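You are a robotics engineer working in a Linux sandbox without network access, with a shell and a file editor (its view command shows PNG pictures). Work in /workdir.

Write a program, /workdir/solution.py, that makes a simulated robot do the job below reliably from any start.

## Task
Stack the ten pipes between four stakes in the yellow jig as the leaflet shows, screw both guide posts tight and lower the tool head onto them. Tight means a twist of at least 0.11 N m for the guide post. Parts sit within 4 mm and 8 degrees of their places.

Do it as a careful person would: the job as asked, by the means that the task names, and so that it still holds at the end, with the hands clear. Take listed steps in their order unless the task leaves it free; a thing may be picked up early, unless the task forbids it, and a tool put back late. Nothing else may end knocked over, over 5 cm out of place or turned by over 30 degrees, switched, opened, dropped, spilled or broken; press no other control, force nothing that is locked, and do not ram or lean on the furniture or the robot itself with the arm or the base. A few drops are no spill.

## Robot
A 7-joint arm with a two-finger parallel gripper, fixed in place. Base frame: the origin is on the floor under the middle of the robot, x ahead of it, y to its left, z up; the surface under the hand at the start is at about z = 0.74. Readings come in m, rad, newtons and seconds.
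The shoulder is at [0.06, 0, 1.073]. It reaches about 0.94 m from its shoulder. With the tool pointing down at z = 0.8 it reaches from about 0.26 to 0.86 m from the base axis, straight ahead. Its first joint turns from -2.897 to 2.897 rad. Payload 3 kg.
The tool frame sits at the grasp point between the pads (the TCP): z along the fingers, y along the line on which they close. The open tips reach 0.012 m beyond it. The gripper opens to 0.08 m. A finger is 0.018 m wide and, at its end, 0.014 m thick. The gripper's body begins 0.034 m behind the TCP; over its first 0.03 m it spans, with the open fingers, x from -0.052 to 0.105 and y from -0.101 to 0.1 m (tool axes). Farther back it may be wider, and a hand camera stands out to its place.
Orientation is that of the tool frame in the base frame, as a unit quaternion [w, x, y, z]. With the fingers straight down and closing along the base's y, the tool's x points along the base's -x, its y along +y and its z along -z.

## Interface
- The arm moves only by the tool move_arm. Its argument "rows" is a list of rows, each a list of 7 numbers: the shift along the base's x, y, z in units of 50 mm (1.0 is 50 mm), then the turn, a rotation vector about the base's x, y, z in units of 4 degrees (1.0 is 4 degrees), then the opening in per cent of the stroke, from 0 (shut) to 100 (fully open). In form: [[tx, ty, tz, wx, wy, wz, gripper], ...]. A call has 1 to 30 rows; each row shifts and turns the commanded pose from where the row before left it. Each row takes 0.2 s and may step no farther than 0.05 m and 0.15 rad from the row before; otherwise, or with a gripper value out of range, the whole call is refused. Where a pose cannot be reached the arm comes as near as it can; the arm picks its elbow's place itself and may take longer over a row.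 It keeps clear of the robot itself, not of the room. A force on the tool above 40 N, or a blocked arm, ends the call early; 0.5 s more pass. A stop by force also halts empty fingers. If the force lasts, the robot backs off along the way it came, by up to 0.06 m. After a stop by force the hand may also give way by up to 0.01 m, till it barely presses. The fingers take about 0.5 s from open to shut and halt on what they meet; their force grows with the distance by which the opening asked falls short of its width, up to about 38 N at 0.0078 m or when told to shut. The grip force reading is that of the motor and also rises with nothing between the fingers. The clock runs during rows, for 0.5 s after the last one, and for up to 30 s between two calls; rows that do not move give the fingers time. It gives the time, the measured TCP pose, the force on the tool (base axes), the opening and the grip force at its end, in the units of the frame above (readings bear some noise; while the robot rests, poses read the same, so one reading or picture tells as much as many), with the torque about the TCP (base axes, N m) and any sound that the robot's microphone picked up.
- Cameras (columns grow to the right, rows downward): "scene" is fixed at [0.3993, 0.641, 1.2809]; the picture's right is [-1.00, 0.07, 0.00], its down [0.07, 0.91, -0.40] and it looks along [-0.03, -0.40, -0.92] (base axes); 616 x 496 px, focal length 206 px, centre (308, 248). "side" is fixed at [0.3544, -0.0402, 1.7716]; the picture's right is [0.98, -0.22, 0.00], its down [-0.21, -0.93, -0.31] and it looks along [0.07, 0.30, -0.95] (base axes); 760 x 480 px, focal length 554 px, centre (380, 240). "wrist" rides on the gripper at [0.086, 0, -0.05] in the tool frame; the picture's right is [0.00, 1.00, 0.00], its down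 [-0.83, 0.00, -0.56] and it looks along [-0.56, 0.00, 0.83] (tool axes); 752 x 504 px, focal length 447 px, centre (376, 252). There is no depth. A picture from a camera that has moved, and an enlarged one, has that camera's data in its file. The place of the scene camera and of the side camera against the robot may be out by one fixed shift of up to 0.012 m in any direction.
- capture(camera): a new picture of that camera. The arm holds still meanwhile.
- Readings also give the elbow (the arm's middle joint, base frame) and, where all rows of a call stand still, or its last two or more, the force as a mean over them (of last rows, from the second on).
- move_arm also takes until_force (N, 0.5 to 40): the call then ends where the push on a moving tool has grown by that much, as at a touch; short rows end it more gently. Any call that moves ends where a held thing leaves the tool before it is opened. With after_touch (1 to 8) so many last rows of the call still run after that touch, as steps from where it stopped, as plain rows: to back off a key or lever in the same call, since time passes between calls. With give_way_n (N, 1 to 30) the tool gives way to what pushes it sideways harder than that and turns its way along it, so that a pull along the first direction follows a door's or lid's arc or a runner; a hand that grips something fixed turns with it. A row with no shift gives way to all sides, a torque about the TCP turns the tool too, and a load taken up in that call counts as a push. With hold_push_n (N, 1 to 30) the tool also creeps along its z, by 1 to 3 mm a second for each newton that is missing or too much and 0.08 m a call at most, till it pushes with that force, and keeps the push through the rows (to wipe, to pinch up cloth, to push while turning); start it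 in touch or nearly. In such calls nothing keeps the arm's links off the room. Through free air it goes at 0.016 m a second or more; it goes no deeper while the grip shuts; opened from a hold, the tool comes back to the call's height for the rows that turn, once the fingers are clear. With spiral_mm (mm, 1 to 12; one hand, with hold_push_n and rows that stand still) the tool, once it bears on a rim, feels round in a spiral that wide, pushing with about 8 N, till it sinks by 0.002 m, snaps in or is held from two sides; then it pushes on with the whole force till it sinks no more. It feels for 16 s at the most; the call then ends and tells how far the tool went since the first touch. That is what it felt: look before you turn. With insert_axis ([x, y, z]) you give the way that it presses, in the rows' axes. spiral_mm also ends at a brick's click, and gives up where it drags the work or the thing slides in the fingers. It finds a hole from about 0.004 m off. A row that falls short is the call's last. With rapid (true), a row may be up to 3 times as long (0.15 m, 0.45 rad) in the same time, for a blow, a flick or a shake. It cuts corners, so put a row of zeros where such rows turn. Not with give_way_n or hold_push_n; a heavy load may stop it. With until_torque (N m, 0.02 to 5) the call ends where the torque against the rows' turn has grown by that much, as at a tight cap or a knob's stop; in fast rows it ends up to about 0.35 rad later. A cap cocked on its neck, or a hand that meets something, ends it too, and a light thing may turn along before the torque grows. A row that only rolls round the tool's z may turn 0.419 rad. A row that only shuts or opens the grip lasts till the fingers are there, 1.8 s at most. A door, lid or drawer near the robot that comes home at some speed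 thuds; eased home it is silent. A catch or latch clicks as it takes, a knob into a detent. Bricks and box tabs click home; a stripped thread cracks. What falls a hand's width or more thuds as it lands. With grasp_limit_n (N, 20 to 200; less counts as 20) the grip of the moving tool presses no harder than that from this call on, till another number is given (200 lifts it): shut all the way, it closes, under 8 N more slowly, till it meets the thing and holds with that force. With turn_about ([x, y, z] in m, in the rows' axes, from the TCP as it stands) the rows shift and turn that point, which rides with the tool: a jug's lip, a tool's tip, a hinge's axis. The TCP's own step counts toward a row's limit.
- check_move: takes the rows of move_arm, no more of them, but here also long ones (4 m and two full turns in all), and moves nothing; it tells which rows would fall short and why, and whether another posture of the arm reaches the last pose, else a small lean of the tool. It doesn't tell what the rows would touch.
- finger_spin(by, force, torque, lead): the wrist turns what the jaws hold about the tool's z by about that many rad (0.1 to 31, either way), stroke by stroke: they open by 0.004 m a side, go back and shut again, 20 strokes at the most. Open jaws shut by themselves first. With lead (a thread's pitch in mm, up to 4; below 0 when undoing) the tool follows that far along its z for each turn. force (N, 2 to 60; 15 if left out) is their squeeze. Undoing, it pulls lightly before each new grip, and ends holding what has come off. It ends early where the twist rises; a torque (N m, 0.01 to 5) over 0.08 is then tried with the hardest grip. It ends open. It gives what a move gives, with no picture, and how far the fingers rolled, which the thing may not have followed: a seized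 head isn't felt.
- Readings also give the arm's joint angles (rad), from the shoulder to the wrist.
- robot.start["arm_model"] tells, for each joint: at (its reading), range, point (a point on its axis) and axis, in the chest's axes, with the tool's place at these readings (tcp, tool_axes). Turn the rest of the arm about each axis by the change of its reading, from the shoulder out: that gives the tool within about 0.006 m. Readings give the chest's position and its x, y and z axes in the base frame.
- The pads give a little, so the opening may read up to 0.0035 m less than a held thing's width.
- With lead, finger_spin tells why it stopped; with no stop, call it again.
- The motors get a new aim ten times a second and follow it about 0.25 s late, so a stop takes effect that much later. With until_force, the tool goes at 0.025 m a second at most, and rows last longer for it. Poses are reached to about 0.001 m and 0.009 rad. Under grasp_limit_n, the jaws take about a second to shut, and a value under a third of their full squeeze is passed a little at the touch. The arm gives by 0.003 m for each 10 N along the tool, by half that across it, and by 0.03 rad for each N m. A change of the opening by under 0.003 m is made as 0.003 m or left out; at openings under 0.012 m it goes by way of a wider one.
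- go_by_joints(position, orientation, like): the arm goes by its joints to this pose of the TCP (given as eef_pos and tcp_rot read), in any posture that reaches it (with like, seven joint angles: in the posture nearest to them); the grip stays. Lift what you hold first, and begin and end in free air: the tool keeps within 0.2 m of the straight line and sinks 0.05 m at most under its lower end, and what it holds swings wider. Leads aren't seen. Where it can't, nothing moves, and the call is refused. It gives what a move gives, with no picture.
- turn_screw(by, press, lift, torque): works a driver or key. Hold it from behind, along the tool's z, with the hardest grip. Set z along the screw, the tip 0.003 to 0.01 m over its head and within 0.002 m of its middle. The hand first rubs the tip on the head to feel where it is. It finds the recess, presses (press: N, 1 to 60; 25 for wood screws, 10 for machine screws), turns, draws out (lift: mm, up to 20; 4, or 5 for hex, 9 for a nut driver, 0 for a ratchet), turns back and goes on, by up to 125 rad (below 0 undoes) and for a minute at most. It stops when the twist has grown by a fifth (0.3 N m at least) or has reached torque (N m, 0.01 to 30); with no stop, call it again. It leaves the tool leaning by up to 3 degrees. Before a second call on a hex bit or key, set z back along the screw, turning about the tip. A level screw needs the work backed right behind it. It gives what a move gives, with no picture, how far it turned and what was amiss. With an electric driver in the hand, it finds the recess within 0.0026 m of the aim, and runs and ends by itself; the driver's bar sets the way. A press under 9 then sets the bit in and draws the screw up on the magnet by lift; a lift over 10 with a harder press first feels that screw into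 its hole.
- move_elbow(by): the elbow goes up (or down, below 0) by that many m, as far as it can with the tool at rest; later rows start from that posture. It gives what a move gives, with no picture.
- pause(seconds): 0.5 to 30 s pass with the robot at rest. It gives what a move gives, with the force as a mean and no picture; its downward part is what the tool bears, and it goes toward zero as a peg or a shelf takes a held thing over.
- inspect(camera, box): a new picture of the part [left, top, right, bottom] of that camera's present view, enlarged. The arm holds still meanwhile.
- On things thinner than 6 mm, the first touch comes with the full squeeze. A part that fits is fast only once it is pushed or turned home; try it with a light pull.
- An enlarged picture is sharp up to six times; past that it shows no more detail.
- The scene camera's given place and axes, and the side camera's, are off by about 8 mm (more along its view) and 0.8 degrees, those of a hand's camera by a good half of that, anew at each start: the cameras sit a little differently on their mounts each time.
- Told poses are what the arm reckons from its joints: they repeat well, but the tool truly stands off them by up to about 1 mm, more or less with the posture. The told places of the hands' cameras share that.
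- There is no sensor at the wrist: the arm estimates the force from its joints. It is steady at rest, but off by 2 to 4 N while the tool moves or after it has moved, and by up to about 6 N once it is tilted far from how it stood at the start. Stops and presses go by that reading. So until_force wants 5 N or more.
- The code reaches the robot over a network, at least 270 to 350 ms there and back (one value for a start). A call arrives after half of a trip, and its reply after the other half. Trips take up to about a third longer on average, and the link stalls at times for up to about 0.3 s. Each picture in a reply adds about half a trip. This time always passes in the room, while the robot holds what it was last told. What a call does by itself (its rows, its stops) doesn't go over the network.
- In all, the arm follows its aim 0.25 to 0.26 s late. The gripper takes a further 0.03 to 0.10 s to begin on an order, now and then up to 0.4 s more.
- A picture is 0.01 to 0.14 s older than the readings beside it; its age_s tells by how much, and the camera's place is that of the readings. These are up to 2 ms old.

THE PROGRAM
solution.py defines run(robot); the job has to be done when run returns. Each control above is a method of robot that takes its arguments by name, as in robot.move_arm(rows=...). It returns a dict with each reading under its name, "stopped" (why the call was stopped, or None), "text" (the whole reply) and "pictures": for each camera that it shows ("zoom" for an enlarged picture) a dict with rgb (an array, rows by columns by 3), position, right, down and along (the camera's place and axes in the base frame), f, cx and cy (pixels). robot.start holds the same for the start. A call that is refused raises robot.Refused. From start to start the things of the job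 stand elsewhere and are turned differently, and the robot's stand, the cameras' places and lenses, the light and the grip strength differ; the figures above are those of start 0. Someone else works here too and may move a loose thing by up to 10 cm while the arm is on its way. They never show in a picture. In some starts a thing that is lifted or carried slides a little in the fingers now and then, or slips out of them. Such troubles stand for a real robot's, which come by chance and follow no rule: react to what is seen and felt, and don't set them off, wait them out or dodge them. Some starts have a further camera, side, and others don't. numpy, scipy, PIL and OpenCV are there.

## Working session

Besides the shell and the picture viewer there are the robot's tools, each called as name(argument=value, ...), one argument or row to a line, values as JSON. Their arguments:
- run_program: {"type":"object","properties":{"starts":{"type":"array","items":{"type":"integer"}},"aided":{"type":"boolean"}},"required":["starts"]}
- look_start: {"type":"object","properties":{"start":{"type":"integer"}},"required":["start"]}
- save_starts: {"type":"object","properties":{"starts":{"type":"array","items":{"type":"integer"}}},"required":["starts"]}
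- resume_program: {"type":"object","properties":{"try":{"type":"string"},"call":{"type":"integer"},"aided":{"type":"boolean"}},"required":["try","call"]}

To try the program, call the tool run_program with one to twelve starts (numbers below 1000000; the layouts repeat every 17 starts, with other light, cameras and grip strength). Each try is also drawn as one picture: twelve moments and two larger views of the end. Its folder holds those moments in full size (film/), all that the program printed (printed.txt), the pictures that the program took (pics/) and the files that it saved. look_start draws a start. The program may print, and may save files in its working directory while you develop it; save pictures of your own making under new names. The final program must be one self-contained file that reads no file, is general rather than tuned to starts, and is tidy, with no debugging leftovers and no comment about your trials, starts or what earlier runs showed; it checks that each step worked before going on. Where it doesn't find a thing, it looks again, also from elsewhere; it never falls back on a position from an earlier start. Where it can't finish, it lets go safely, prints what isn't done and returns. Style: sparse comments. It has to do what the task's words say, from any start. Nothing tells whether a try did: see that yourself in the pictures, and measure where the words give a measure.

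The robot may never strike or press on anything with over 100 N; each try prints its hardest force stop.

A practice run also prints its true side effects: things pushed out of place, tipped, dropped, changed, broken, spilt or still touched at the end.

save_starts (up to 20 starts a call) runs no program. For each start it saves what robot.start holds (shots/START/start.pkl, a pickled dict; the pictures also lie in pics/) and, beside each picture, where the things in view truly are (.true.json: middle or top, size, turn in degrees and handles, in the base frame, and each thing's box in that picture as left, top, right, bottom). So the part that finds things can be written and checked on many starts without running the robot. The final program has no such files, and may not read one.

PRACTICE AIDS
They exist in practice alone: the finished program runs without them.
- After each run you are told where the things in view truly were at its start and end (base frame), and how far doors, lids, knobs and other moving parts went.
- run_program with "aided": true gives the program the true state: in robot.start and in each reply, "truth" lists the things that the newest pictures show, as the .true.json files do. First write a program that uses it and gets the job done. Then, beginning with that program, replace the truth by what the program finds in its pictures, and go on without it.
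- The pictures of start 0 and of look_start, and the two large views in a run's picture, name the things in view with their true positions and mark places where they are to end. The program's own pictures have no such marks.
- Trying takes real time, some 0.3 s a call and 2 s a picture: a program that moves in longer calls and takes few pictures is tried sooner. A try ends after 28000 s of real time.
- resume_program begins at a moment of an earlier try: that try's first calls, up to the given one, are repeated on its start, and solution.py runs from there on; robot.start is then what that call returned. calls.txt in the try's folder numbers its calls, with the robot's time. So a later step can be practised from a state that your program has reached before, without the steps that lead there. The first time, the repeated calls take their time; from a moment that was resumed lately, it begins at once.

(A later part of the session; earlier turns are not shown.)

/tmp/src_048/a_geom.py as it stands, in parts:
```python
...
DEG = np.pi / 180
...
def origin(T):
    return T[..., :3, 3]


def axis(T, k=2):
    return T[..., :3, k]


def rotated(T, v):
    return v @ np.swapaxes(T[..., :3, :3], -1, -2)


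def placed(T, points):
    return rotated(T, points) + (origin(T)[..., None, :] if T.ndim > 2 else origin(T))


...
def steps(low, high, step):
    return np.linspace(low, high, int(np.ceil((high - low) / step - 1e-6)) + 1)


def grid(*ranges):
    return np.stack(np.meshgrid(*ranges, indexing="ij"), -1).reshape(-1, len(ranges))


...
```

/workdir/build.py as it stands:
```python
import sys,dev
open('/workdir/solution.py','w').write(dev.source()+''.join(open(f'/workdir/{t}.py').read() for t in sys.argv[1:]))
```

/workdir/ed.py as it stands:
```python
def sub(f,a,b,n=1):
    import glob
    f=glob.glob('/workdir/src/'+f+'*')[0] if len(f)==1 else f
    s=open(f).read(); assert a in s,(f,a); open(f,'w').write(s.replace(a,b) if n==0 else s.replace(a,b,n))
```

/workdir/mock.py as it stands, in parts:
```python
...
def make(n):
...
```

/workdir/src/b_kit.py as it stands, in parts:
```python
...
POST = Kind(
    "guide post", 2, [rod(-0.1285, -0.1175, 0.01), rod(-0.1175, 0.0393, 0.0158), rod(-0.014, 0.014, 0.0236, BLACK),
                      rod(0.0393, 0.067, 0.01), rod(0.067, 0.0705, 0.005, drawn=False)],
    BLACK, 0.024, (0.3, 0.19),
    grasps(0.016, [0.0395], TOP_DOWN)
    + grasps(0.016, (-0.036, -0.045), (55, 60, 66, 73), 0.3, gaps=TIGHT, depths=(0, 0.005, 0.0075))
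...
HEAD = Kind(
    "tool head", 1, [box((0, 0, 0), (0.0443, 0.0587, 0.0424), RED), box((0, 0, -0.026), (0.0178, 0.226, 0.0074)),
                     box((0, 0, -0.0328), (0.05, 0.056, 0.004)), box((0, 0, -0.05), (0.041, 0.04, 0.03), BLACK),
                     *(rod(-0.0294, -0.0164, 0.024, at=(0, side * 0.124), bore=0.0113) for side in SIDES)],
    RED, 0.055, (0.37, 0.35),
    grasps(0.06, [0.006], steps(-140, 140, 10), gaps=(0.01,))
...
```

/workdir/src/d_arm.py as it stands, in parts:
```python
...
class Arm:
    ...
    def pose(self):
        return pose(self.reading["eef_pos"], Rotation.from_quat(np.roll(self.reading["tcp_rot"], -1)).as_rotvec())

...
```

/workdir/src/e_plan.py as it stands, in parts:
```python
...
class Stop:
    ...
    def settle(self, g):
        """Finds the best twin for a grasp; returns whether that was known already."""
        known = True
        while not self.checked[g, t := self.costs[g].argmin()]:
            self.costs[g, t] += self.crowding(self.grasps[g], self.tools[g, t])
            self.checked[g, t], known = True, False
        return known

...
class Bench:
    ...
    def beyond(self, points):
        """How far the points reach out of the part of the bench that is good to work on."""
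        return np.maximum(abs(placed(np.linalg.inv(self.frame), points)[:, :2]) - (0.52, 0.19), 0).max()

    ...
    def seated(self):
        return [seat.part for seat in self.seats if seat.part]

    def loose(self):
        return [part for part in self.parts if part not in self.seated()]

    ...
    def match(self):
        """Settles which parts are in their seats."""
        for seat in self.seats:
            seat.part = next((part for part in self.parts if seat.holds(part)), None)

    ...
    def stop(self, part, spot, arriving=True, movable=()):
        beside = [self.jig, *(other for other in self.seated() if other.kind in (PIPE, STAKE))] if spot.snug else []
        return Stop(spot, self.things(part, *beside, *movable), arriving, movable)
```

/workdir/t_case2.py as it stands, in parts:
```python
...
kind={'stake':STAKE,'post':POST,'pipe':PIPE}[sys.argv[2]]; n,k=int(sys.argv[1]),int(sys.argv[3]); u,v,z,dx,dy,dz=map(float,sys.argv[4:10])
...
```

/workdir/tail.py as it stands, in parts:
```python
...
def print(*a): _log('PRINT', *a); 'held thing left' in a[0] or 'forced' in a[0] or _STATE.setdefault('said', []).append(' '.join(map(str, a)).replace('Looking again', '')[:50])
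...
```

```bash
cd /workdir && cat src/d_arm.py; cat tail.py drops.py holders.py offs.py; cat t_case2.py
```

```text
# ---------------------------------------------------------------- the arm

UPPER_ARM, FOREARM, LONGEST_SPAN, ARM_RADIUS = 0.3266, 0.3928, 0.712, 0.06
MIDDLE_YAW, TOUCH = 45 * DEG, 7.5


def wrist_of(T):
    """For tool poses: the way from shoulder to wrist, the level direction of reach, and the forearm's slope."""
    flange = origin(T) - 0.207 * axis(T) - SHOULDER
    out = unit(flange * (1, 1, 0))
    wrist = flange + 0.088 * unit(np.cross(np.cross(Z, out), axis(T)))
    span = np.linalg.norm(wrist, axis=-1)
    dip = np.arccos(np.clip((FOREARM ** 2 + span ** 2 - UPPER_ARM ** 2) / (2 * FOREARM * span), -1, 1))
    return wrist, out, np.arcsin(wrist[..., 2] / span) - dip


def forearm_points(T):
    """The middles of balls that make up the wrist and the forearm."""
    wrist, out, slope = wrist_of(T)
    along = out * np.cos(slope) + Z * np.sin(slope)
    return SHOULDER + wrist + grid((0, -0.07, -0.14), (-0.025, 0.025, 0.075)) @ np.array([along, np.cross(Z, out)])


def polar(T):
    """Tool poses as radius, bearing, height, tilt aside and outward, and yaw from the middle of its range."""
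    x, y, z = np.moveaxis(origin(T) - SHOULDER * X, -1, 0)
    bearing = np.arctan2(y, x)
    ahead = pose(turn=-np.multiply.outer(bearing, Z)) @ T
    tilt = swing(-Z, axis(ahead))
    back = -axis(pose(turn=-tilt) @ ahead, 0)
    yaw = (np.arctan2(back[..., 1], back[..., 0]) - MIDDLE_YAW + np.pi) % (2 * np.pi) - np.pi
    return np.stack([np.hypot(x, y), bearing, z, tilt[..., 0], tilt[..., 1], yaw], -1)


def cartesian(q):
    radius, bearing, z, aside, outward, yaw = q.T
    ahead = pose(np.c_[radius, 0 * z, z], np.c_[aside, outward, 0 * z]) @ pose(turn=np.outer(yaw + MIDDLE_YAW, Z))
    return pose(SHOULDER * X, np.outer(bearing, Z)) @ ahead @ DOWN


def strain(T):
    """How awkward tool poses are for the arm; infinite where they are out of its reach."""
    (wrist, out, slope), q = wrist_of(T), polar(T)
    span, tilt, yaw = np.linalg.norm(wrist, axis=-1), np.hypot(q[..., 3], q[..., 4]), abs(q[..., 5])
    bend = slope + 78 * DEG - np.arctan2(dot(axis(T), out), -T[..., 2, 2])
    cost = 1.5 * tilt ** 2 + 0.05 * yaw ** 2 + 0.6 * ramp(span, 0.68, LONGEST_SPAN) ** 2 + 5 * ramp(-bend, 0.15, 0.9)
    return np.where((span > LONGEST_SPAN) | (span < 0.27) | (yaw > 150 * DEG) | (tilt > 95 * DEG), np.inf, cost)


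def eased(count):
    return (1 - np.cos(np.linspace(0, np.pi, int(np.ceil(count * np.pi / 2)) + 1)[1:, None])) / 2


def way(start, goal, height):
    """Three runs of poses: up to a height, across, and down to the goal; drawn in where the arm is too short."""
    corners, legs = polar(np.array([start, start, goal, goal])), []
    corners[1:3, 2] = height
    # Between two steep tilts the hand comes upright, lest the wrist turn over.
    if np.hypot(corners[:, 3], corners[:, 4]).min() > 20 * DEG:
        corners = np.insert(corners, 2, corners[1:3].mean(0) * (1, 1, 1, 0, 0, 1), axis=0)
    for a, b in zip(corners, corners[1:]):
        d = b - a
        length = np.linalg.norm(d[:3] * (1, max(a[0], b[0]), 1))
        turn = np.linalg.norm([d[3], d[4], d[1] + d[5]]) + abs(d[1]) * max(np.hypot(*a[3:5]), np.hypot(*b[3:5]))
        poses = cartesian(a + d * eased(max(length / 0.04, turn / 0.12, 0.1)))
        wrist, out, _ = wrist_of(poses)
        excess = np.maximum(np.linalg.norm(wrist, axis=1, keepdims=True) - LONGEST_SPAN, 0)
        legs.append(shifted(poses, -1.1 * excess * out))
    return legs[0], np.concatenate(legs[1:-1]), legs[-1]


class Arm:
    def __init__(self, robot):
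        self.robot, self.reading, self.opening = robot, robot.start, 0.08
        self.aim, self.camera = self.pose, Camera()

    @property
    def pose(self):
        return pose(self.reading["eef_pos"], Rotation.from_quat(np.roll(self.reading["tcp_rot"], -1)).as_rotvec())

    def look(self):
        return View(self.robot.capture(camera="wrist")["pictures"]["wrist"], self.camera, rows=380)

    def rows(self, poses):
        return [[*np.r_[(origin(b) - origin(a)) / 0.05, turn_between(a, b) / (4 * DEG)].tolist(),
                 min(self.opening / 0.0008, 100)] for a, b in zip([self.aim, *poses], poses)]

    def reaches(self, poses):
        """Whether the robot says that it can pass through these poses."""
        try:
            return "fall short" not in self.robot.check_move(rows=self.rows(poses))["text"]
        except self.robot.Refused:
            return False

    def order(self, control, **arguments):
        """Runs a control after which the arm stays wherever it ends; returns why it was stopped."""
        try:
            self.reading = getattr(self.robot, control)(**arguments)
        except self.robot.Refused as refusal:
            raise Upset(f"{control} was refused ({refusal})") from refusal
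        self.aim = self.pose
        return self.reading["stopped"]

    def run(self, poses, **guard):
        """One call through a few poses; returns whether it came to the last."""
        stopped = self.order("move_arm", rows=self.rows(poses), **guard)
        if stopped and (not guard or "left the tool" in stopped):
            raise Upset(stopped)
        shift, turn = origin(poses[-1]) - origin(self.aim), turn_between(self.aim, poses[-1])
        if stopped or np.linalg.norm(shift) > 0.004 or np.linalg.norm(turn) > 0.025:
            return False
        self.aim = shifted(turned(self.aim, 0.8 * turn), 0.8 * shift)
        return True

    def line(self, goal, step):
        shift, turn = origin(goal) - origin(self.aim), turn_between(self.aim, goal)
        parts = eased(np.clip(max(np.linalg.norm(shift) / step, np.linalg.norm(turn) / 0.12), 0.1, 19))
        return [shifted(turned(self.aim, part * turn), part * shift) for part in parts]

    def follow(self, poses):
        for some in np.array_split(poses, 1 + len(poses) // 30):
            if not self.run(some):
                near = np.linalg.norm(origin(some[-1]) - origin(self.aim)) < 0.1
                if not (near and self.run(self.line(some[-1], 0.03))):
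                    self.unwind(0.15)
                    raise Upset("the arm fell short")

    def move(self, goal, step=0.03):
        self.follow(self.line(goal, step))

    def feel(self, goal):
        """Goes straight and slowly till the goal or a touch; returns how far short it ended."""
        self.run(self.line(goal, 0.01), until_force=TOUCH)
        return np.linalg.norm(origin(goal) - origin(self.pose))

    def creep(self, goal):
        """Shifts till the goal or a touch, so slowly that steel meets steel without a blow."""
        shift = origin(goal) - origin(self.aim)
        parts = steps(0, 1, max(0.0012 / np.linalg.norm(shift), 1 / 30))[1:]
        self.run(shifted(self.aim, np.outer(parts, shift)), until_force=TOUCH)

    def grip(self, opening):
        self.opening, aim = opening, self.aim
        if not self.order("move_arm", rows=self.rows([aim])):
            self.aim = aim
        return self.reading["width"]

    def wiggle_down(self, radius):
        self.order("move_arm", rows=self.rows([self.aim] * 5), hold_push_n=9, spiral_mm=radius, insert_axis=[0, 0, -1])

    def twist(self, by, torque):
        """Screws in what is between the fingers; returns whether the torque was reached, and the angle rolled."""
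        stopped = self.order("finger_spin", by=by, force=30, torque=torque, lead=1.5)
        rolled = re.search(r"fingers rolled: (\S+)", self.reading["text"])
        return "rose to the torque" in (stopped or ""), float(rolled[1]) if rolled else 0.0

    def unwind(self, rise=0.0):
        """Takes the arm, in free air, back to its plain posture if it has left that."""
        joints = self.reading["joint angles"]
        if abs(joints[2]) > 0.7 or abs(joints[4]) > 1.3:
            _, bearing, _, _, _, yaw = polar(self.pose)
            plain = [bearing, 0, 0, 2.1, 0, 1.1, -yaw - MIDDLE_YAW]
            try:
                self.order("go_by_joints", position=(origin(self.pose) + rise * Z).tolist(),
                           orientation=list(self.reading["tcp_rot"]), like=[float(a) for a in plain])
            except Upset:
                self.order("move_elbow", by=0.3)


# ======== debug tail
import builtins, pickle, time, traceback
_LOG, _PICS, _STATE = [], [], {}
np.set_printoptions(precision=1, suppress=True, linewidth=200)
_U, _V = np.array([1, -1, 0]) / 2 ** .5, np.array([1, 1, 0]) / 2 ** .5
def _log(*a):
    job = _STATE.get('job'); _LOG.append(('%6.1f ' % job.arm.reading['time'] if job else '') + ' '.join(map(str, a)))
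def print(*a): _log('PRINT', *a); 'held thing left' in a[0] or 'forced' in a[0] or _STATE.setdefault('said', []).append(' '.join(map(str, a)).replace('Looking again', '')[:50])
def _b(p):
    job = _STATE['job']
    return (placed(np.linalg.inv(job.bench.frame), np.array(p)) if job.bench else np.array(p)) * 1000
def _desc(T):
    q = polar(T); return '%s tilt %.0f yaw %.0f span %.3f' % (_b(origin(T)).round(), np.hypot(q[3], q[4]) / DEG, q[5] / DEG + 45, np.linalg.norm(wrist_of(T)[0]))
def _err(part):
    tr = [np.array(t['centre']) for t in _STATE.get('truth') or [] if part.kind.name in t['name']]
    if not tr: return ''
    e = min(placed(part.pose, (part.shape.low + part.shape.high) / 2) - tr, key=np.linalg.norm)
    return 'err %s' % (np.array([e @ _U, e @ _V, e[2]]) * 1000)
def _wrap(cls, name, after=None, before=None):
    f = getattr(cls, name) if cls else globals()[name]
    def g(*a, **k):
        if before: before(*a, **k)
        t = time.process_time(); r = f(*a, **k); _STATE['dt'] = time.process_time() - t
        if after: after(r, *a, **k)
        return r
    if cls: setattr(cls, name, g)
    else: globals()[name] = g
def _look(self):
    r = self.robot.capture(camera='wrist'); _STATE['truth'] = r.get('truth'); p = dict(r['pictures']['wrist'])
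    _PICS.append(dict(t=self.reading['time'], pic={**p, 'rgb': cv2.imencode('.jpg', p['rgb'], [1, 97])[1]}, truth=r.get('truth'), tool=self.pose,
                      mount=self.camera.mount, light=self.camera.light))
    return View(p, self.camera, rows=380)
Arm.look = _look
def _order(r, self, control, **k):
    x = self.reading; _STATE['q'] = np.maximum(_STATE.get('q', 0), np.abs(x['joint angles']))
    if r and 'left the tool' in r: _STATE.setdefault('said', []).append('LOST %s at %s' % (_STATE['job'].load and _STATE['job'].load.kind.name, _b(origin(self.pose)).round()))
    if r or control != 'move_arm' or len(k) > 1 or 'short' in x['text'].split('truth')[0] or 'out of reach' in x['text']:
        _log('  ', control, {a: b for a, b in k.items() if a != 'rows'}, 'z %.4f' % x['eef_pos'][2], 'F', x['contact_force'], 'Tz', x['ft_torque'][2], 'w', x['width'], (r or '').replace('the force on the tool changed by as much as was asked', 'TOUCH').split(';')[0][:110],
             [l[:150] for l in x['text'].split('\n') if not l.startswith(('joints allow', 'stopped', 'mean force')) and l.split(':')[0] not in ('time', 'eef_pos', 'tcp_rot', 'contact_force', 'ft_torque', 'width', 'gripper_force', 'joint angles', 'elbow', 'chest position', 'chest axes', 'stopped', 'truth')][:4] or '')
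_wrap(Arm, 'order', _order)
_wrap(Arm, 'grip', lambda r, s, o: o or _log('   grip', r, s.reading['gripper_force'], np.round(s.reading['joint angles'], 2).tolist()))
_wrap(Arm, 'feel', lambda r, s, *g: _log('   feel short %.1f' % (r * 1000)))
_wrap(Arm, 'reaches', lambda r, s, p: r or _log('   no reach', _desc(p[-1])))
def _aligned(r, views, thing, sigma, frame, *a, **k):
    _STATE.setdefault('first', []).append(r)
    if not _STATE.get('searching'):
        old = _STATE['old']
        _log('   align', thing.kind.name if thing.kind else 'jig/other', len(views), 'pic', len(_PICS) - 1, '%.2f' % r, 'moved', (_b(origin(thing.pose)) - _b(origin(old))), 'turn %.1f' % (np.linalg.norm(turn_between(old, thing.pose)) / DEG), _err(thing) if thing.kind else '')
        _PICS[-1].setdefault('fits', []).append((thing.kind.name if thing.kind else 'jig', old, thing.pose))
_wrap(None, 'align', _aligned, lambda v, thing, *a, **k: _STATE.update(old=thing.pose))
def _searched(r, views, kind, wanted, *a):
    _STATE['searching'] = False
    _log('search', kind.name, len(r), 'of', wanted, 'views', len(views), 'pic', len(_PICS) - 1, 't %.1f' % _STATE['dt'], _STATE.pop('scores', ''), *['%s %s' % (_b(origin(p.pose)).round(), np.round(rotated(np.linalg.inv(_STATE['job'].bench.frame), axis(p.pose)), 2).tolist()) for p in r if wanted < 4])
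    _PICS[-1].setdefault('fits', []).extend((kind.name, p.pose, p.pose) for p in r)
_wrap(None, 'search', _searched, lambda *a: _STATE.update(searching=True))
def _inhand(r, view, part, tool, width):
    _STATE['searching'] = False; old = _STATE['old2']
    _log('   inhand', part.kind.name, 'pic', len(_PICS) - 1, '%.2f' % _STATE['first'][0], 'n', len(_STATE['first']), 'w', width, 'moved', (_b(origin(part.pose)) - _b(origin(old))), 'turn %.1f' % (np.linalg.norm(turn_between(old, part.pose)) / DEG), _err(part))
    _PICS[-1].setdefault('fits', []).append((part.kind.name, old, part.pose))
_wrap(None, 'find_in_hand', _inhand, lambda v, part, *a: _STATE.update(searching=True, old2=part.pose, first=[]))
_wrap(None, 'find_mouth', lambda r, v, p, *a: _log('   mouth %.2f' % r, 'moved', _b(origin(p.pose)) - _b(origin(_STATE['old3']))) or _STATE.setdefault('first', []).append(r), lambda v, p, *a: _STATE.update(old3=p.pose))
_wrap(Job, 'square_up', lambda r, s, seat, c: _STATE.setdefault('said', []).append('push %s %s %.1f' % (r, bool(c), seat.error() * 1000)), lambda s, seat, c: _log('SQUARE %.1f' % (seat.error() * 1000)))
_wrap(None, 'fit_at', lambda r, *a: _STATE.setdefault('scores', []).append(round(float(r[0]), 2)))
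_wrap(Job, 'plan', lambda r, s, part, goals, via=(), mov=(): _log('PLAN', part.kind.name, len(goals), len(via) + 1000 * len(mov), 't %.1f' % _STATE['dt'], *((_desc(r.start @ r.grasp.pose), '->', _desc(r.goal @ r.grasp.pose), 'g', origin(r.grasp.pose) * 1000) if r else ('none',))))
_wrap(Bench, 'note_leaflet', lambda r, s, T: _log('LEAF', T is not None and _b(origin(T)).round()) or T is None and _STATE.setdefault('said', []).append('NO LEAF'))
_wrap(Job, 'tighten', before=lambda s, seat: _log('TIGHTEN'))
_wrap(Job, 'calibrate', lambda r, s, t: _log('CAL', r, s.arm.camera.mount * 1000, s.arm.camera.light, r and np.round(origin(s.bench.frame), 4).tolist()))
_wrap(Job, '__init__', lambda r, s, robot: _STATE.update(job=s))
_run = run
def run(robot):
    _first = robot.start.get('truth')
    try:
        _run(robot)
    except Exception:
        _log(traceback.format_exc()); _STATE.setdefault('said', []).append('CRASH ' + traceback.format_exc()[-200:])
    job = _STATE['job']
    if job.bench:
        _log('FRAME', np.round(origin(job.bench.frame), 4).tolist())
    if job.bench and _STATE.get('truth') and _first:
        seen = {}
        for c in ('scene', 'wrist'):
            for t in robot.capture(camera=c).get('truth') or []: seen[t['name'], tuple(t['centre'])] = t
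        J = np.array([t for t in _first if t['name'] == 'guide post'][0]['centre']) - .4 * _U + .045 * _V
        want = {'pipe': [((n - 1) / 2 - k) * .0387 * _U + (.79 + .0276 * r) * Z for r, n in enumerate((4, 3, 2, 1)) for k in range(n)],
                'stake': [a * _U + b * _V + .789 * Z for a in (.083, -.083) for b in (.045, -.045)], 'post': [a * _U + .862 * Z for a in (.124, -.124)], 'head': [.94 * Z]}
        worst = {}
        for (n, c), t in seen.items():
            k = n.split()[-1]; e = min(np.array(c) - J * (1, 1, 0) - want[k], key=np.linalg.norm)
            _log('END', n, np.array([e @ _U, e @ _V, e[2]]) * 1000, t['yaw'], t['tilt']); worst.setdefault(k, []).append(np.linalg.norm(e) * 1000)
        _STATE.setdefault('said', []).append(' '.join('%d %s %.1f' % (len(v), k, max(v)) for k, v in worst.items()))
    open('log.txt', 'w').write('\n'.join(_LOG)); pickle.dump(_PICS, open('pics.pkl', 'wb'))
    builtins.print(_STATE.get('said'), _STATE['q'][[0, 2, 4]])
_wrap(Job, 'push', before=lambda s, a, b, f: _log('PUSH', _desc(a), _b(origin(b)) - _b(origin(a))) or f < 15 and _STATE.setdefault('said', []).append('NUDGE'))
_work = Job.work
def _work2(self):
    try: _work(self)
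    except Trouble: raise
    except Exception:
        _log(traceback.format_exc()); _STATE.setdefault('said', []).append('WORKCRASH ' + traceback.format_exc()[-200:]); raise
Job.work = _work2
_wrap(Job, 'sight_stack', lambda r, s: _log('STACK', np.array([q.overhang() @ _V for q in s.bench.seats if q.kind is PIPE and q.part]) * 1000, 'err', [_err(q.part).strip('er []').split()[1:2] for q in s.bench.seats if q.kind is PIPE and q.part], _desc(s.arm.aim)))
_wrap(Arm, 'order', lambda r, s, c, **k: r and 'passed its limit' in r and _STATE.setdefault('said', []).append('HARD %s %s %s' % (_STATE['job'].load and _STATE['job'].load.kind.name, [a for a in k if a != 'rows'], _b(origin(s.pose)).round())))
# forced drops: the thousands digit of the start picks what is dropped
import os
_S = int(os.getcwd().split('start')[-1]); _rng = np.random.default_rng(_S)
_PLAN = {0: [(STAKE, k) for k in range(4)], 1: [(STAKE, int(_rng.integers(4))), (PIPE, int(_rng.integers(10)))],
         2: [(POST, int(_rng.integers(2))), (HEAD, 0)],
         3: [(PIPE, int(k)) for k in _rng.choice(10, 2, replace=False)],
         4: [(STAKE, int(_rng.integers(4))), (POST, int(_rng.integers(2)))],
         5: [(HEAD, 0)], 6: [(POST, int(_rng.integers(2)))], 7: [(PIPE, int(_rng.integers(10)))], 8: [(STAKE, int(_rng.integers(4)))],
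         9: [(STAKE, 0), (STAKE, 1), (STAKE, 2), (STAKE, 3), (POST, 0), (POST, 1)]}[_S // 1000 % 10] if _S < 20000 else []
if _S // 1000 == 17: _PLAN = [(PIPE, int(k)) for k in _rng.choice(np.arange(2, 10), 3, replace=False)]
_follow, _lower = Arm.follow, Job.lower
def _lower2(self, spot, goal):
    seats = [s for s in self.bench.seats if s.kind is spot.kind]
    if spot in seats and (spot.kind, seats.index(spot)) in _PLAN and not any(p.kind is STAKE and p is not self.load and abs(p.pose[2, 2]) < .9 for p in self.bench.parts):
        _PLAN.remove((spot.kind, seats.index(spot))); _STATE['drop'] = _rng.uniform(0.55, 0.9) if _S // 1000 == 17 else _rng.uniform() * 0.85
    return _lower(self, spot, goal)
def _follow2(self, poses):
    f = _STATE.pop('drop', None)
    if f is None: return _follow(self, poses)
    n = max(1, int(f * len(poses))); a = max(0, n - 10); job = _STATE['job']
    if a: _follow(self, poses[:a])
    rows = self.rows(poses[a:n + 3])
    for r in rows[n - a:]: r[6] = min(100, (self.reading['width'] + 0.008) / 0.0008)
    self.order('move_arm', rows=rows)
    _log('DROP', job.load.kind.name, '%.2f' % f, _desc(self.aim)); _STATE.setdefault('said', []).append('DROP %s %.2f' % (job.load.kind.name, f))
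    self.robot.pause(seconds=1); self.grip(0)
    raise Upset('forced')
Arm.follow, Job.lower = _follow2, _lower2
if _S // 1000 == 10:
    _step = Job.step
    def _step2(self):
        self.bench.match()
        if all(s.part for s in self.bench.seats[:4]): raise Trouble('stakes in')
        return _step(self)
    Job.step = _step2
# for resumed tries: the racks at their usual places
def _holders(self):
    self.laid_out = []
    for u in (-.2624, .2624):
        for k in range(-2, 3): self.fixtures.append(Thing(CRADLE, self.frame @ pose((u, k * .064, 0))))
    for v in (-.0825, -.0275, .0275, .0825):
        self.fixtures.append(Thing(SOCKET, self.frame @ pose((-.4, v, 0)))); self.homes.append(Spot(STAKE, pose(self.point(-.4, v, .0425)), depth=.018))
    for v in (-.045, .045):
        self.fixtures.append(Thing(SOCKET, self.frame @ pose((.4, v, 0)))); self.homes.append(Spot(POST, pose(self.point(.4, v, .1425)), depth=.0105))
Bench.note_holders = _holders
# forced axial errors
_aim = Job.aim_at
def _aim_at(self, spot, goal):
    k = self.bench.seats.index(spot) - 4 if spot in self.bench.seats else -1
    d = {0: 0.006, 1: -0.007, 3: -0.005, 4: -0.01, 6: 0.004, 8: 0.012, 9: -0.006}.get(k, 0)
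    return shifted(_aim(self, spot, goal), d * _V)
if _S >= 20000: Job.aim_at = _aim_at
"""t_case2.py layout kind seated u v z dx dy dz : why can't this part be had?"""
import sys
from mock import *
kind={'stake':STAKE,'post':POST,'pipe':PIPE}[sys.argv[2]]; n,k=int(sys.argv[1]),int(sys.argv[3]); u,v,z,dx,dy,dz=map(float,sys.argv[4:10])
job=make(n); job.quiet=True; b=job.bench
for s in b.seats[:k]:
    if kind is STAKE and s is b.seats[3]: continue
    p=sorted([p for p in b.parts if p.kind is s.kind and p not in b.seated()],key=lambda p:origin(p.pose)@axis(b.frame,1))[0]; p.pose=s.rest; b.match()
job.tight={s for s in b.seats if s.kind is POST and s.part}
part=sorted([p for p in b.loose() if p.kind is kind],key=lambda p:origin(p.pose)@axis(b.frame,1))[0]
part.pose=b.frame@pose((u/1e3,v/1e3,z/1e3),swing(Z,np.array([dx,dy,dz]))); b.laid_out.remove(part)
src=b.source(part); print('source',src and src.pull)
if src:
    st=b.stop(part,src,False); nm=lambda t:t.kind.name if t.kind else [k for k,v in globals().items() if v is t.shape][0]
    for g,gr in enumerate(st.grasps):
        st.settle(g)
        if np.isfinite(st.costs[g].min()): print('ok',g,gr.width,(origin(gr.pose)*1e3).round(),desc(st.best(g)[1]),'%.1f'%st.costs[g].min())
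    st=b.stop(part,src,False); rows=[]
    near=[t for t in st.things if np.linalg.norm(origin(t.pose)-origin(part.pose))<.5]
    for g,gr in enumerate(st.grasps):
        pts,room=hand_points(gr.opening)
        for t in np.flatnonzero(np.isfinite(st.costs[g]))[:60]: rows.append((gaps(placed(st.tools[g,t],pts),near,room,.005).min(),g,t))
    for d,g,t in sorted(rows,reverse=True)[:6]:
        gr=st.grasps[g]; pts,room=hand_points(gr.opening); tool=st.tools[g,t]; P=placed(st.spot.around(tool),pts)
        w=min(near,key=lambda o:(o.distance(P,.01)-room).min()); e=w.distance(P,.01)-room
        print('    %.1f'%(d*1e3),gr.width,(origin(gr.pose)*1e3).round(),desc(tool),nm(w),'%.1f'%(e.min()*1e3),(pts[e.min(0).argmin()]*1e3).round(),'cost %.1f'%st.crowding(gr,tool))
job.quiet=False; t=time.time()
for _ in range(8):
    if part in b.seated() or not (job.fill([s for s in b.seats if s.kind is kind and not s.part][0]) or job.clear_around(part)): break
    b.match()
print(part in b.seated(),time.time()-t)
```

```bash
cd /workdir && cat mock.py; python build.py && (timeout 280 python mock.py 0 | tail -30 & timeout 280 python mock.py 12 | tail -8; wait)
```

```text
from dev import *
import warnings
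exec(source())
class Refused(Exception): pass
class Mock:
    Refused=Refused
    def __init__(s):
        s.T=pose((.293,.4576,1.1))@DOWN; s.w=.08; s.start=s.read(); s.n=0; s.job=None; s.trace=[]
    def read(s,st=None):
        q=Rotation.from_matrix(s.T[:3,:3]).as_quat()
        return {'eef_pos':origin(s.T).tolist(),'tcp_rot':np.roll(q,1).tolist(),'width':s.w,'stopped':st,'joint angles':[0]*7,'text':''}
    def check_move(s,rows):
        assert len(rows)<=30; return {'text':'every row is in reach'}
    def move_arm(s,rows,**k):
        assert 1<=len(rows)<=30,len(rows)
        for r in rows:
            r=np.array(r); assert np.linalg.norm(r[:3])<=1 and np.linalg.norm(r[3:6])*4*DEG<=.15,r
            s.T=shifted(turned(s.T,r[3:6]*4*DEG),r[:3]*.05); s.w=r[6]*.0008 or s.held; s.n+=1; s.trace.append(s.T)
        return s.read()
    def finger_spin(s,**k): return s.read('the twist at the wrist rose to the torque asked for')
def desc(T):
    q=polar(T); return 'tilt %2.0f yaw %4.0f span %.3f'%(np.hypot(q[3],q[4])/DEG,q[5]/DEG+45,np.linalg.norm(wrist_of(T)[0]))
class MJob(Job):
    quiet=False
    def confirm(s,part,sigma): pass
    def sight_stack(s): pass
    def sight_along(s,seat): s.travel(seat.hand_above(-0.1*Z+0.03*X)); seat.part.pose=seat.rest; s.sighted.add(seat.part)
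    def survey(s,*a):
        if getattr(s,'nudged',None): s.bench.parts.append(s.nudged); s.nudged=None
        s.bench.match()
    def nudge(s,part): s.cur=part; return super().nudge(part)
    def push(s,start,end,force):
        s.arm.robot.held=0; super().push(start,end,force); p=s.nudged=s.cur; d=origin(end)-origin(start); p.pose=shifted(p.pose,d*(1-.004/np.linalg.norm(d))); s.hops.append(('__',0))
        Fi=np.linalg.inv(s.bench.frame)
        if not s.quiet: print('nudge',(placed(Fi,origin(start))*1000).round(),desc(start),(rotated(Fi,d)*1000).round(),'t%.1f'%(time.time()-s.t0))
    def aim_at(s,spot,goal): return goal@np.linalg.inv(s.in_hand)
    def lower(s,spot,goal):
        s.travel(shifted(goal @ np.linalg.inv(s.in_hand), (spot.depth + 0.018) * Z)); s.arm.move(s.aim_at(spot,goal)); return True
    def carry(s,part,hold):
        s.arm.robot.held=hold.grasp.width; Fi=np.linalg.inv(s.bench.frame); n=s.arm.robot.n; t=time.time()-s.t0
        super().carry(part,hold); s.t0=time.time()
        s.hops.append((part.kind.name,hold.spot in s.bench.seats))
        if not s.quiet: print(part.kind.name[:5],(placed(Fi,origin(hold.start))*1000).round(),desc(hold.start@hold.grasp.pose),'->',(placed(Fi,origin(hold.goal))*1000).round(),desc(hold.goal@hold.grasp.pose),'g',(origin(hold.grasp.pose)*1000).round(),'rows',s.arm.robot.n-n,'zmax %.2f'%max(T[2,3] for T in s.arm.robot.trace[n+8:]),'t%.1f'%t)
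LEAF=[(10,201,-1.4),(-25,197,-2),(115,196,1.1),(11,250,-11.4),(27,205,.4),(30,190,-3.8),(38,216,-9),(42,223,9.7),(-55,271,-1.5),(58,237,-4.3),(138,278,5),(-37,193,7.4),(-13,264,5),(8,247,-9.1),(29,217,5.2),(58,222,-8.4),(-43,244,5)]
def make(n):
    import json
    T=[t for c in('scene','side','wrist') for f in glob.glob(f'/workdir/shots/{n}/pics/*{c}.true.json') for t in (lambda d:d['things'] if isinstance(d,dict) else d)(json.load(open(f)))]
    J=np.array([t for t in T if t['name']=='guide post'][0]['centre'])-.4*U+.045*V; J[2]=.75
    r=Mock(); job=MJob(r); b=job.bench=Bench(Thing(JIG,pose(J,-45*DEG*Z))); job.t0=time.time(); job.hops=[]
    for u in(-.2624,.2624):
        for k in range(-2,3): b.parts.append(Thing(PIPE.shape,b.frame@pose((u,k*.064,.0315),np.pi/2*Y),PIPE))
    for v in(-.0825,-.0275,.0275,.0825): b.parts.append(Thing(STAKE.shape,pose(b.point(-.4,v,.0435)),STAKE))
    for v in(-.045,.045): b.parts.append(Thing(POST.shape,pose(b.point(.4,v,.1425)),POST))
    h=[t for t in T if 'head' in t['name']][0]
    b.parts.append(Thing(HEAD.shape,pose([*h['centre'][:2],.805],(h['yaw']+90)*DEG*Z),HEAD))
    u,v,yaw=LEAF[int(n)]; b.note_leaflet(b.frame@pose((u/1e3,v/1e3,0),yaw*DEG*Z)@LEAN)
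    b.note_holders(); job.set_up=lambda:0; return job
if __name__=='__main__':
    for n in sys.argv[1:]:
        job=make(n); print('layout',n,origin(job.bench.frame)); job.quiet=len(sys.argv)>3
        try: job.work()
        except Trouble as e: print('TROUBLE',e)
        print(len(job.hops),job.arm.robot.n*.2)
layout 0 [0.477  0.3217 0.74  ]
stake [-400.  -82.   43.] tilt  0 yaw    8 span 0.469 -> [83. 45. 49.] tilt  0 yaw   45 span 0.503 g [ 0.  0. 12.] rows 89 zmax 1.10 t0.1
stake [-400.  -27.   43.] tilt  0 yaw   11 span 0.513 -> [-83.  45.  49.] tilt  0 yaw   43 span 0.484 g [ 0.  0. 12.] rows 73 zmax 0.91 t0.1
stake [-400.   28.   43.] tilt  0 yaw   14 span 0.559 -> [ 83. -45.  49.] tilt  0 yaw   47 span 0.417 g [ 0.  0. 12.] rows 77 zmax 0.93 t0.1
stake [-400.   83.   43.] tilt  0 yaw   46 span 0.606 -> [-83. -45.  49.] tilt  0 yaw   43 span 0.395 g [ 0.  0. 12.] rows 79 zmax 0.91 t0.1
pipe [-262. -128.   31.] tilt  7 yaw   64 span 0.343 -> [58.  0. 50.] tilt  0 yaw   14 span 0.451 g [-4.  0. -4.] rows 70 zmax 0.88 t0.0
pipe [ 262. -128.   31.] tilt  7 yaw  130 span 0.422 -> [ 7.  0. 57.] tilt  0 yaw    8 span 0.440 g [-4.  0. -4.] rows 78 zmax 0.89 t0.1
pipe [-262.  -64.   31.] tilt  7 yaw   67 span 0.398 -> [-31.   0.  57.] tilt  0 yaw    4 span 0.436 g [-4.  0. -4.] rows 78 zmax 0.89 t0.1
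pipe [262. -64.  31.] tilt  7 yaw  126 span 0.470 -> [-58.   0.  58.] tilt 27 yaw    1 span 0.445 g [-4.  0. -4.] rows 84 zmax 0.89 t0.1
pipe [-262.    0.   31.] tilt  7 yaw   70 span 0.456 -> [39.  0. 78.] tilt  0 yaw   12 span 0.443 g [-4.  0. -4.] rows 79 zmax 0.90 t0.1
pipe [262.   0.  31.] tilt  7 yaw  123 span 0.521 -> [-12.   0.  83.] tilt  0 yaw    6 span 0.435 g [-4.  0. -4.] rows 80 zmax 0.92 t0.1
pipe [-262.   64.   31.] tilt  7 yaw   72 span 0.515 -> [-51.   0.  83.] tilt  0 yaw    2 span 0.432 g [-4.  0. -4.] rows 80 zmax 0.92 t0.1
pipe [262.  64.  31.] tilt  7 yaw  120 span 0.574 -> [ 19.   0. 105.] tilt  0 yaw   10 span 0.438 g [-4.  0. -4.] rows 79 zmax 0.93 t0.1
pipe [262. 128.  31.] tilt  0 yaw  117 span 0.649 -> [-31.   0. 111.] tilt  0 yaw    4 span 0.432 g [-4.  0. -4.] rows 80 zmax 0.95 t0.1
pipe [-262.  128.   31.] tilt  0 yaw   74 span 0.597 -> [  0.   0. 133.] tilt  0 yaw    7 span 0.435 g [-4.  0. -4.] rows 79 zmax 0.96 t0.1
guide [400. -45. 142.] tilt  0 yaw   44 span 0.583 -> [-124.    0.  155.] tilt  0 yaw   39 span 0.443 g [ 0.  0. 40.] rows 87 zmax 1.10 t0.1
guide [400.  45. 142.] tilt  0 yaw   39 span 0.649 -> [124.   0. 155.] tilt  0 yaw   50 span 0.473 g [ 0.  0. 40.] rows 75 zmax 1.03 t0.1
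tool  [  -2. -148.   65.] tilt  0 yaw   11 span 0.297 -> [  0.   0. 222.] tilt  0 yaw    7 span 0.450 g [0. 0. 6.] rows 57 zmax 1.05 t0.1
17 283.8
pipe [262.  64.  31.] tilt 15 yaw  114 span 0.683 -> [-51.   0.  83.] tilt  0 yaw    1 span 0.582 g [-4.  0. -4.] rows 81 zmax 0.92 t0.1
pipe [-262.   64.   31.] tilt  7 yaw   75 span 0.656 -> [ 19.   0. 105.] tilt  0 yaw    7 span 0.586 g [-4.  0. -4.] rows 79 zmax 0.93 t0.1
pipe [-262.  128.   31.] tilt 22 yaw   77 span 0.678 -> [-31.   0. 111.] tilt  0 yaw    3 span 0.581 g [-4.  0. -4.] rows 83 zmax 0.95 t0.1
pipe [262. 128.  31.] tilt 30 yaw  113 span 0.710 -> [  0.   0. 133.] tilt  0 yaw    6 span 0.584 g [-4.  0. -4.] rows 86 zmax 0.96 t0.3
guide [400. -45. 142.] tilt  6 yaw   37 span 0.679 -> [-124.    0.  155.] tilt  6 yaw   40 span 0.574 g [ 0.  0. 40.] rows 85 zmax 1.10 t0.1
guide [400.  45. 142.] tilt 25 yaw    3 span 0.689 -> [124.   0. 155.] tilt 25 yaw   46 span 0.557 g [ 0.  0. 40.] rows 80 zmax 1.03 t0.1
tool  [ -10. -155.   65.] tilt  0 yaw    6 span 0.436 -> [  0.   0. 222.] tilt  0 yaw    6 span 0.596 g [0. 0. 6.] rows 59 zmax 1.05 t0.1
18 297.6
```

```bash
cd /workdir && sed -i "s/'pipe':PIPE}\[sys.argv\[2\]\]/'pipe':PIPE,'head':HEAD}[sys.argv[2]]/; s/^src=b.source(part)/if kind is HEAD: part.pose=b.frame@pose((u\/1e3,v\/1e3,z\/1e3),dx*DEG*Z)@pose(turn=dy*DEG*Y)\nsrc=b.source(part)/" t_case2.py && timeout 250 python t_case2.py 12 head 16 -7 -96 23 90 90 0 | tail -30
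```

```text
source [0. 0. 0.]
ok 22 0.04 [  0.   0. -51.] tilt  0 yaw    7 span 0.453 0.0
ok 23 0.04 [  0.   0. -51.] tilt 10 yaw    7 span 0.424 0.1
ok 24 0.04 [  0.   0. -51.] tilt 20 yaw    7 span 0.403 0.5
ok 25 0.04 [  0.   0. -51.] tilt 30 yaw    7 span 0.391 2.6
ok 32 0.04 [  0.   0. -51.] tilt 40 yaw  187 span 0.389 5.1
ok 33 0.04 [  0.   0. -51.] tilt 30 yaw  187 span 0.391 5.3
    2.0 0.04 [  0.   0. -51.] tilt 30 yaw  187 span 0.391 pipe 3.9 [105.  15. -41.] cost 2.4
    2.0 0.04 [  0.   0. -51.] tilt 40 yaw  187 span 0.389 JIG 7.0 [ -21. -101.  -56.] cost 0.0
    2.0 0.04 [  0.   0. -51.] tilt 30 yaw    7 span 0.391 JIG 7.0 [ -21. -101.  -56.] cost 0.0
    2.0 0.04 [  0.   0. -51.] tilt 20 yaw    7 span 0.403 JIG 7.0 [ -21. -101.  -56.] cost 0.0
    2.0 0.04 [  0.   0. -51.] tilt 10 yaw    7 span 0.424 JIG 7.0 [ -21. -101.  -56.] cost 0.0
    2.0 0.04 [  0.   0. -51.] tilt  0 yaw    7 span 0.453 JIG 7.0 [ -21. -101.  -56.] cost 0.0
False 8.16597056388855
```

```bash
cd /workdir && cat > t_h2.py <<'E'
import sys
from mock import *
n=int(sys.argv[1]); u,v,z,yaw,roll=map(float,sys.argv[2:7])
job=make(n); job.quiet=True; b=job.bench
for s in b.seats[:16]:
    p=sorted([p for p in b.parts if p.kind is s.kind and p not in b.seated()],key=lambda p:origin(p.pose)@axis(b.frame,1))[0]; p.pose=s.rest; b.match()
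job.tight={s for s in b.seats if s.kind is POST and s.part}
part=[p for p in b.loose() if p.kind is HEAD][0]
part.pose=b.frame@pose((u/1e3,v/1e3,z/1e3),yaw*DEG*Z)@pose(turn=roll*DEG*Y)
Fi=np.linalg.inv(b.frame)
rests=b.rests(part,HEAD.lying)
print(len(rests))
for r in rests:
    st=b.stop(part,r); ok=[]
    for g in range(len(st.grasps)):
        st.settle(g)
        if np.isfinite(st.costs[g].min()): ok.append((g,round(st.costs[g].min())))
    print((placed(Fi,origin(r.pose))*1000).round(), rotated(Fi,axis(r.pose)).round(), ok)
st=b.stop(part,b.seats[-1]); print([(g,round(st.costs[g].min())) for g in range(len(st.grasps)) if st.settle(g) in (True,False) and np.isfinite(st.costs[g].min())])
print([(g,round(np.arctan2(gr.pose[0,2],-gr.pose[2,2])/DEG)) for g,gr in enumerate(HEAD.grasps)])
E
timeout 250 python t_h2.py 12 -7 -96 23 90 90
```

```text
39
[ -10. -155.   65.] [0. 0. 1.] [(5, 11), (6, 10), (7, 9), (8, 7), (10, 6), (11, 6), (12, 6), (13, 5), (14, 7), (15, 9), (16, 11)]
[ -10. -155.   65.] [0. 0. 1.] [(5, 11), (6, 10), (7, 9), (8, 7), (10, 6), (11, 6), (12, 6), (13, 5), (14, 7), (15, 9), (16, 11)]
[ -10. -155.   22.] [ 0.  0. -1.] [(24, 15), (25, 11), (26, 10), (28, 6), (29, 6), (30, 6), (31, 5), (32, 11)]
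[ -10. -155.   22.] [-0. -0. -1.] [(24, 15), (25, 11), (26, 10), (28, 6), (29, 6), (30, 6), (31, 5), (32, 11)]
[480. -35.  65.] [0. 0. 1.] [(5, 4), (6, 2), (7, 1), (8, 1), (14, 1), (15, 4)]
[480.   5.  65.] [0. 0. 1.] []
[480.  45.  65.] [0. 0. 1.] []
[480.   5.  22.] [ 0. -0. -1.] []
[480.   5.  22.] [-0.  0. -1.] []
[-10. 125.  65.] [0. 0. 1.] []
[-10. 125.  65.] [0. 0. 1.] []
[-10. 125.  22.] [ 0.  0. -1.] []
[-10. 125.  22.] [-0. -0. -1.] []
[ 130. -155.   22.] [ 0.  0. -1.] [(27, 5), (28, 4), (29, 2), (30, 1), (31, 1), (32, 7)]
[130. 125.  22.] [ 0.  0. -1.] []
[-465.  -35.   65.] [0. 0. 1.] [(10, 1), (11, 1), (12, 1), (13, 1), (14, 1), (15, 5), (16, 7)]
[-465.  -35.   65.] [0. 0. 1.] [(10, 1), (11, 1), (12, 1), (13, 1), (14, 1), (15, 5), (16, 7)]
[-465.   45.   65.] [0. 0. 1.] [(13, 1), (14, 1), (15, 5), (16, 7)]
[-465.   45.   65.] [0. 0. 1.] [(13, 1), (14, 1), (15, 5), (16, 7)]
[ 375. -155.   22.] [ 0.  0. -1.] [(27, 1), (28, 1), (29, 1), (30, 1), (31, 1), (32, 4)]
[-150. -155.   22.] [ 0.  0. -1.] [(24, 13), (25, 8), (26, 7), (27, 1), (28, 1), (29, 1), (30, 1), (31, 1), (32, 8)]
[375. 125.  22.] [ 0.  0. -1.] []
[-150.  125.   22.] [ 0.  0. -1.] []
[-465.  -35.   22.] [-0.  0. -1.] [(28, 1), (29, 1), (30, 1), (31, 1), (32, 7)]
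[-465.  -35.   22.] [ 0. -0. -1.] [(28, 1), (29, 1), (30, 1), (31, 1), (32, 7)]
[-465.   45.   22.] [ 0. -0. -1.] [(31, 1), (32, 7)]
[-465.   45.   22.] [-0.  0. -1.] [(31, 1), (32, 7)]
[ 130. -155.   22.] [-0. -0. -1.] [(27, 5), (28, 4), (29, 2), (30, 1), (31, 1), (32, 7)]
[130. 125.  22.] [-0. -0. -1.] []
[  60. -115.   65.] [0. 0. 1.] [(5, 11), (6, 10), (7, 9), (8, 7), (9, 6), (10, 10), (11, 6), (12, 6), (13, 6), (14, 6), (15, 9), (16, 11)]
[ -45. -115.   24.] [0. 1. 0.] [(22, 6), (23, 5), (24, 5), (25, 6), (32, 9), (33, 7), (34, 6)]
[ 375. -155.   22.] [-0. -0. -1.] [(27, 1), (28, 1), (29, 1), (30, 1), (31, 1), (32, 4)]
[-150. -155.   22.] [-0. -0. -1.] [(24, 13), (25, 8), (26, 7), (27, 1), (28, 1), (29, 1), (30, 1), (31, 1), (32, 8)]
[  60. -115.   22.] [-0. -0. -1.] [(24, 17), (25, 11), (26, 10), (27, 6), (28, 9), (29, 6), (30, 6), (31, 6), (32, 11)]
[375. 125.  22.] [-0. -0. -1.] []
[  60. -115.   22.] [ 0.  0. -1.] [(24, 17), (25, 11), (26, 10), (27, 6), (28, 9), (29, 6), (30, 6), (31, 6), (32, 11)]
[-150.  125.   22.] [-0. -0. -1.] []
[  60. -115.   65.] [0. 0. 1.] [(5, 11), (6, 10), (7, 9), (8, 7), (9, 6), (10, 10), (11, 6), (12, 6), (13, 6), (14, 6), (15, 9), (16, 11)]
[ -45. -155.   24.] [-0. -1.  0.] [(1, 8), (2, 6), (3, 6), (4, 5), (5, 7), (15, 10), (16, 9), (17, 8), (18, 12)]
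[(2, 9), (3, 8), (4, 7), (5, 5), (6, 3), (7, 1), (8, 1), (9, 0), (10, 0), (11, 0), (12, 0), (13, 0), (14, 0), (15, 1), (16, 3), (17, 5)]
[(0, -110), (1, -100), (2, -90), (3, -80), (4, -70), (5, -60), (6, -50), (7, -40), (8, -30), (9, -20), (10, -10), (11, 0), (12, 10), (13, 20), (14, 30), (15, 40), (16, 50), (17, 60), (18, 70), (19, 80), (20, 90), (21, 100), (22, 90), (23, 100), (24, 110), (25, 120), (26, 130), (27, 160), (28, 170), (29, 180), (30, -170), (31, -160), (32, -130), (33, -120), (34, -110), (35, -100), (36, -90)]
```

```bash
cd /workdir && grep -n "beyond\|BENCH_TOP" src/*.py && cat > /tmp/e1.py <<'E'
from ed import sub
sub('e_plan', '''        for x, y, yaw in grid(steps(-0.5, 0.48, 0.035), steps(-0.155, 0.125, 0.04), steps(0, 270, 90) * DEG):''',
'''        for x, y, yaw in grid(steps(-0.535, 0.515, 0.035), steps(-0.195, 0.125, 0.04), steps(0, 270, 90) * DEG):''')
sub('e_plan', '''                if not self.beyond(skin):
''', '''                # What can't roll may lie nearer to the edge.
                if self.beyond(skin) <= (0 if kind.round else 0.035):
''')
E
cat ed.py; PYTHONPATH=/workdir python /tmp/e1.py && python build.py && timeout 250 python t_case2.py 12 head 16 -7 -96 23 90 90 0 | tail -6
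```

```text
src/b_kit.py:120:BENCH_TOP = (-0.62, 0.585), (-0.245, 0.32)
src/c_vision.py:236:    points = placed(frame, grid(*(steps(*span, cell) for span in BENCH_TOP), steps(kind.girth / 2, 0.2, cell)))
src/c_vision.py:250:        if score > kind.sure and all(low < at < high for at, (low, high) in zip((x, y), BENCH_TOP)):
src/c_vision.py:301:        beyond = (abs(rotated(pose(turn=-yaw * Z), window)) - JIG.high)[:, :2].max(1)
src/c_vision.py:302:        template = np.where(beyond < 0, 1, -0.5 * (beyond < 0.03)) / np.sum(beyond < 0)
src/e_plan.py:170:    def beyond(self, points):
src/e_plan.py:241:                if not self.beyond(skin):
src/e_plan.py:264:                safe = self.beyond(swept[-1]) <= self.beyond(swept[0])
def sub(f,a,b,n=1):
    import glob
    f=glob.glob('/workdir/src/'+f+'*')[0] if len(f)==1 else f
    s=open(f).read(); assert a in s,(f,a); open(f,'w').write(s.replace(a,b) if n==0 else s.replace(a,b,n))Traceback (most recent call last):
  File "/tmp/e1.py", line 2, in <module>
    sub('e_plan', '''        for x, y, yaw in grid(steps(-0.5, 0.48, 0.035), steps(-0.155, 0.125, 0.04), steps(0, 270, 90) * DEG):''',
    ~~~^^^^^^^^^^^^^^^^^^^^^^^^^^^^^^^^^^^^^^^^^^^^^^^^^^^^^^^^^^^^^^^^^^^^^^^^^^^^^^^^^^^^^^^^^^^^^^^^^^^^^^^^^^^^^^^^^^^^^^^^^^^^^^^
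    '''        for x, y, yaw in grid(steps(-0.535, 0.515, 0.035), steps(-0.195, 0.125, 0.04), steps(0, 270, 90) * DEG):''')
    ^^^^^^^^^^^^^^^^^^^^^^^^^^^^^^^^^^^^^^^^^^^^^^^^^^^^^^^^^^^^^^^^^^^^^^^^^^^^^^^^^^^^^^^^^^^^^^^^^^^^^^^^^^^^^^^^^^^^^^^
  File "/workdir/ed.py", line 4, in sub
    s=open(f).read(); assert a in s,(f,a); open(f,'w').write(s.replace(a,b) if n==0 else s.replace(a,b,n))
      ~~~~^^^
FileNotFoundError: [Errno 2] No such file or directory: 'e_plan'
```

```bash
cd /workdir && sed -i "s/'e_plan'/'e'/" /tmp/e1.py && PYTHONPATH=/workdir python /tmp/e1.py && python build.py && timeout 250 python t_case2.py 12 head 16 -7 -96 23 90 90 0 | tail -6
```

```text
    2.0 0.04 [  0.   0. -51.] tilt 20 yaw    7 span 0.403 JIG 7.0 [ -21. -101.  -56.] cost 0.0
    2.0 0.04 [  0.   0. -51.] tilt 10 yaw    7 span 0.424 JIG 7.0 [ -21. -101.  -56.] cost 0.0
    2.0 0.04 [  0.   0. -51.] tilt  0 yaw    7 span 0.453 JIG 7.0 [ -21. -101.  -56.] cost 0.0
tool  [ -7. -96.  23.] tilt  0 yaw    7 span 0.453 -> [-395. -155.   24.] tilt  0 yaw  -35 span 0.492 g [  0.   0. -51.] rows 78 zmax 1.10 t7.4
tool  [-395. -155.   24.] tilt 30 yaw  -32 span 0.635 -> [  0.   0. 222.] tilt 60 yaw    6 span 0.460 g [0. 0. 6.] rows 78 zmax 1.03 t0.1
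True 7.35172700881958
```

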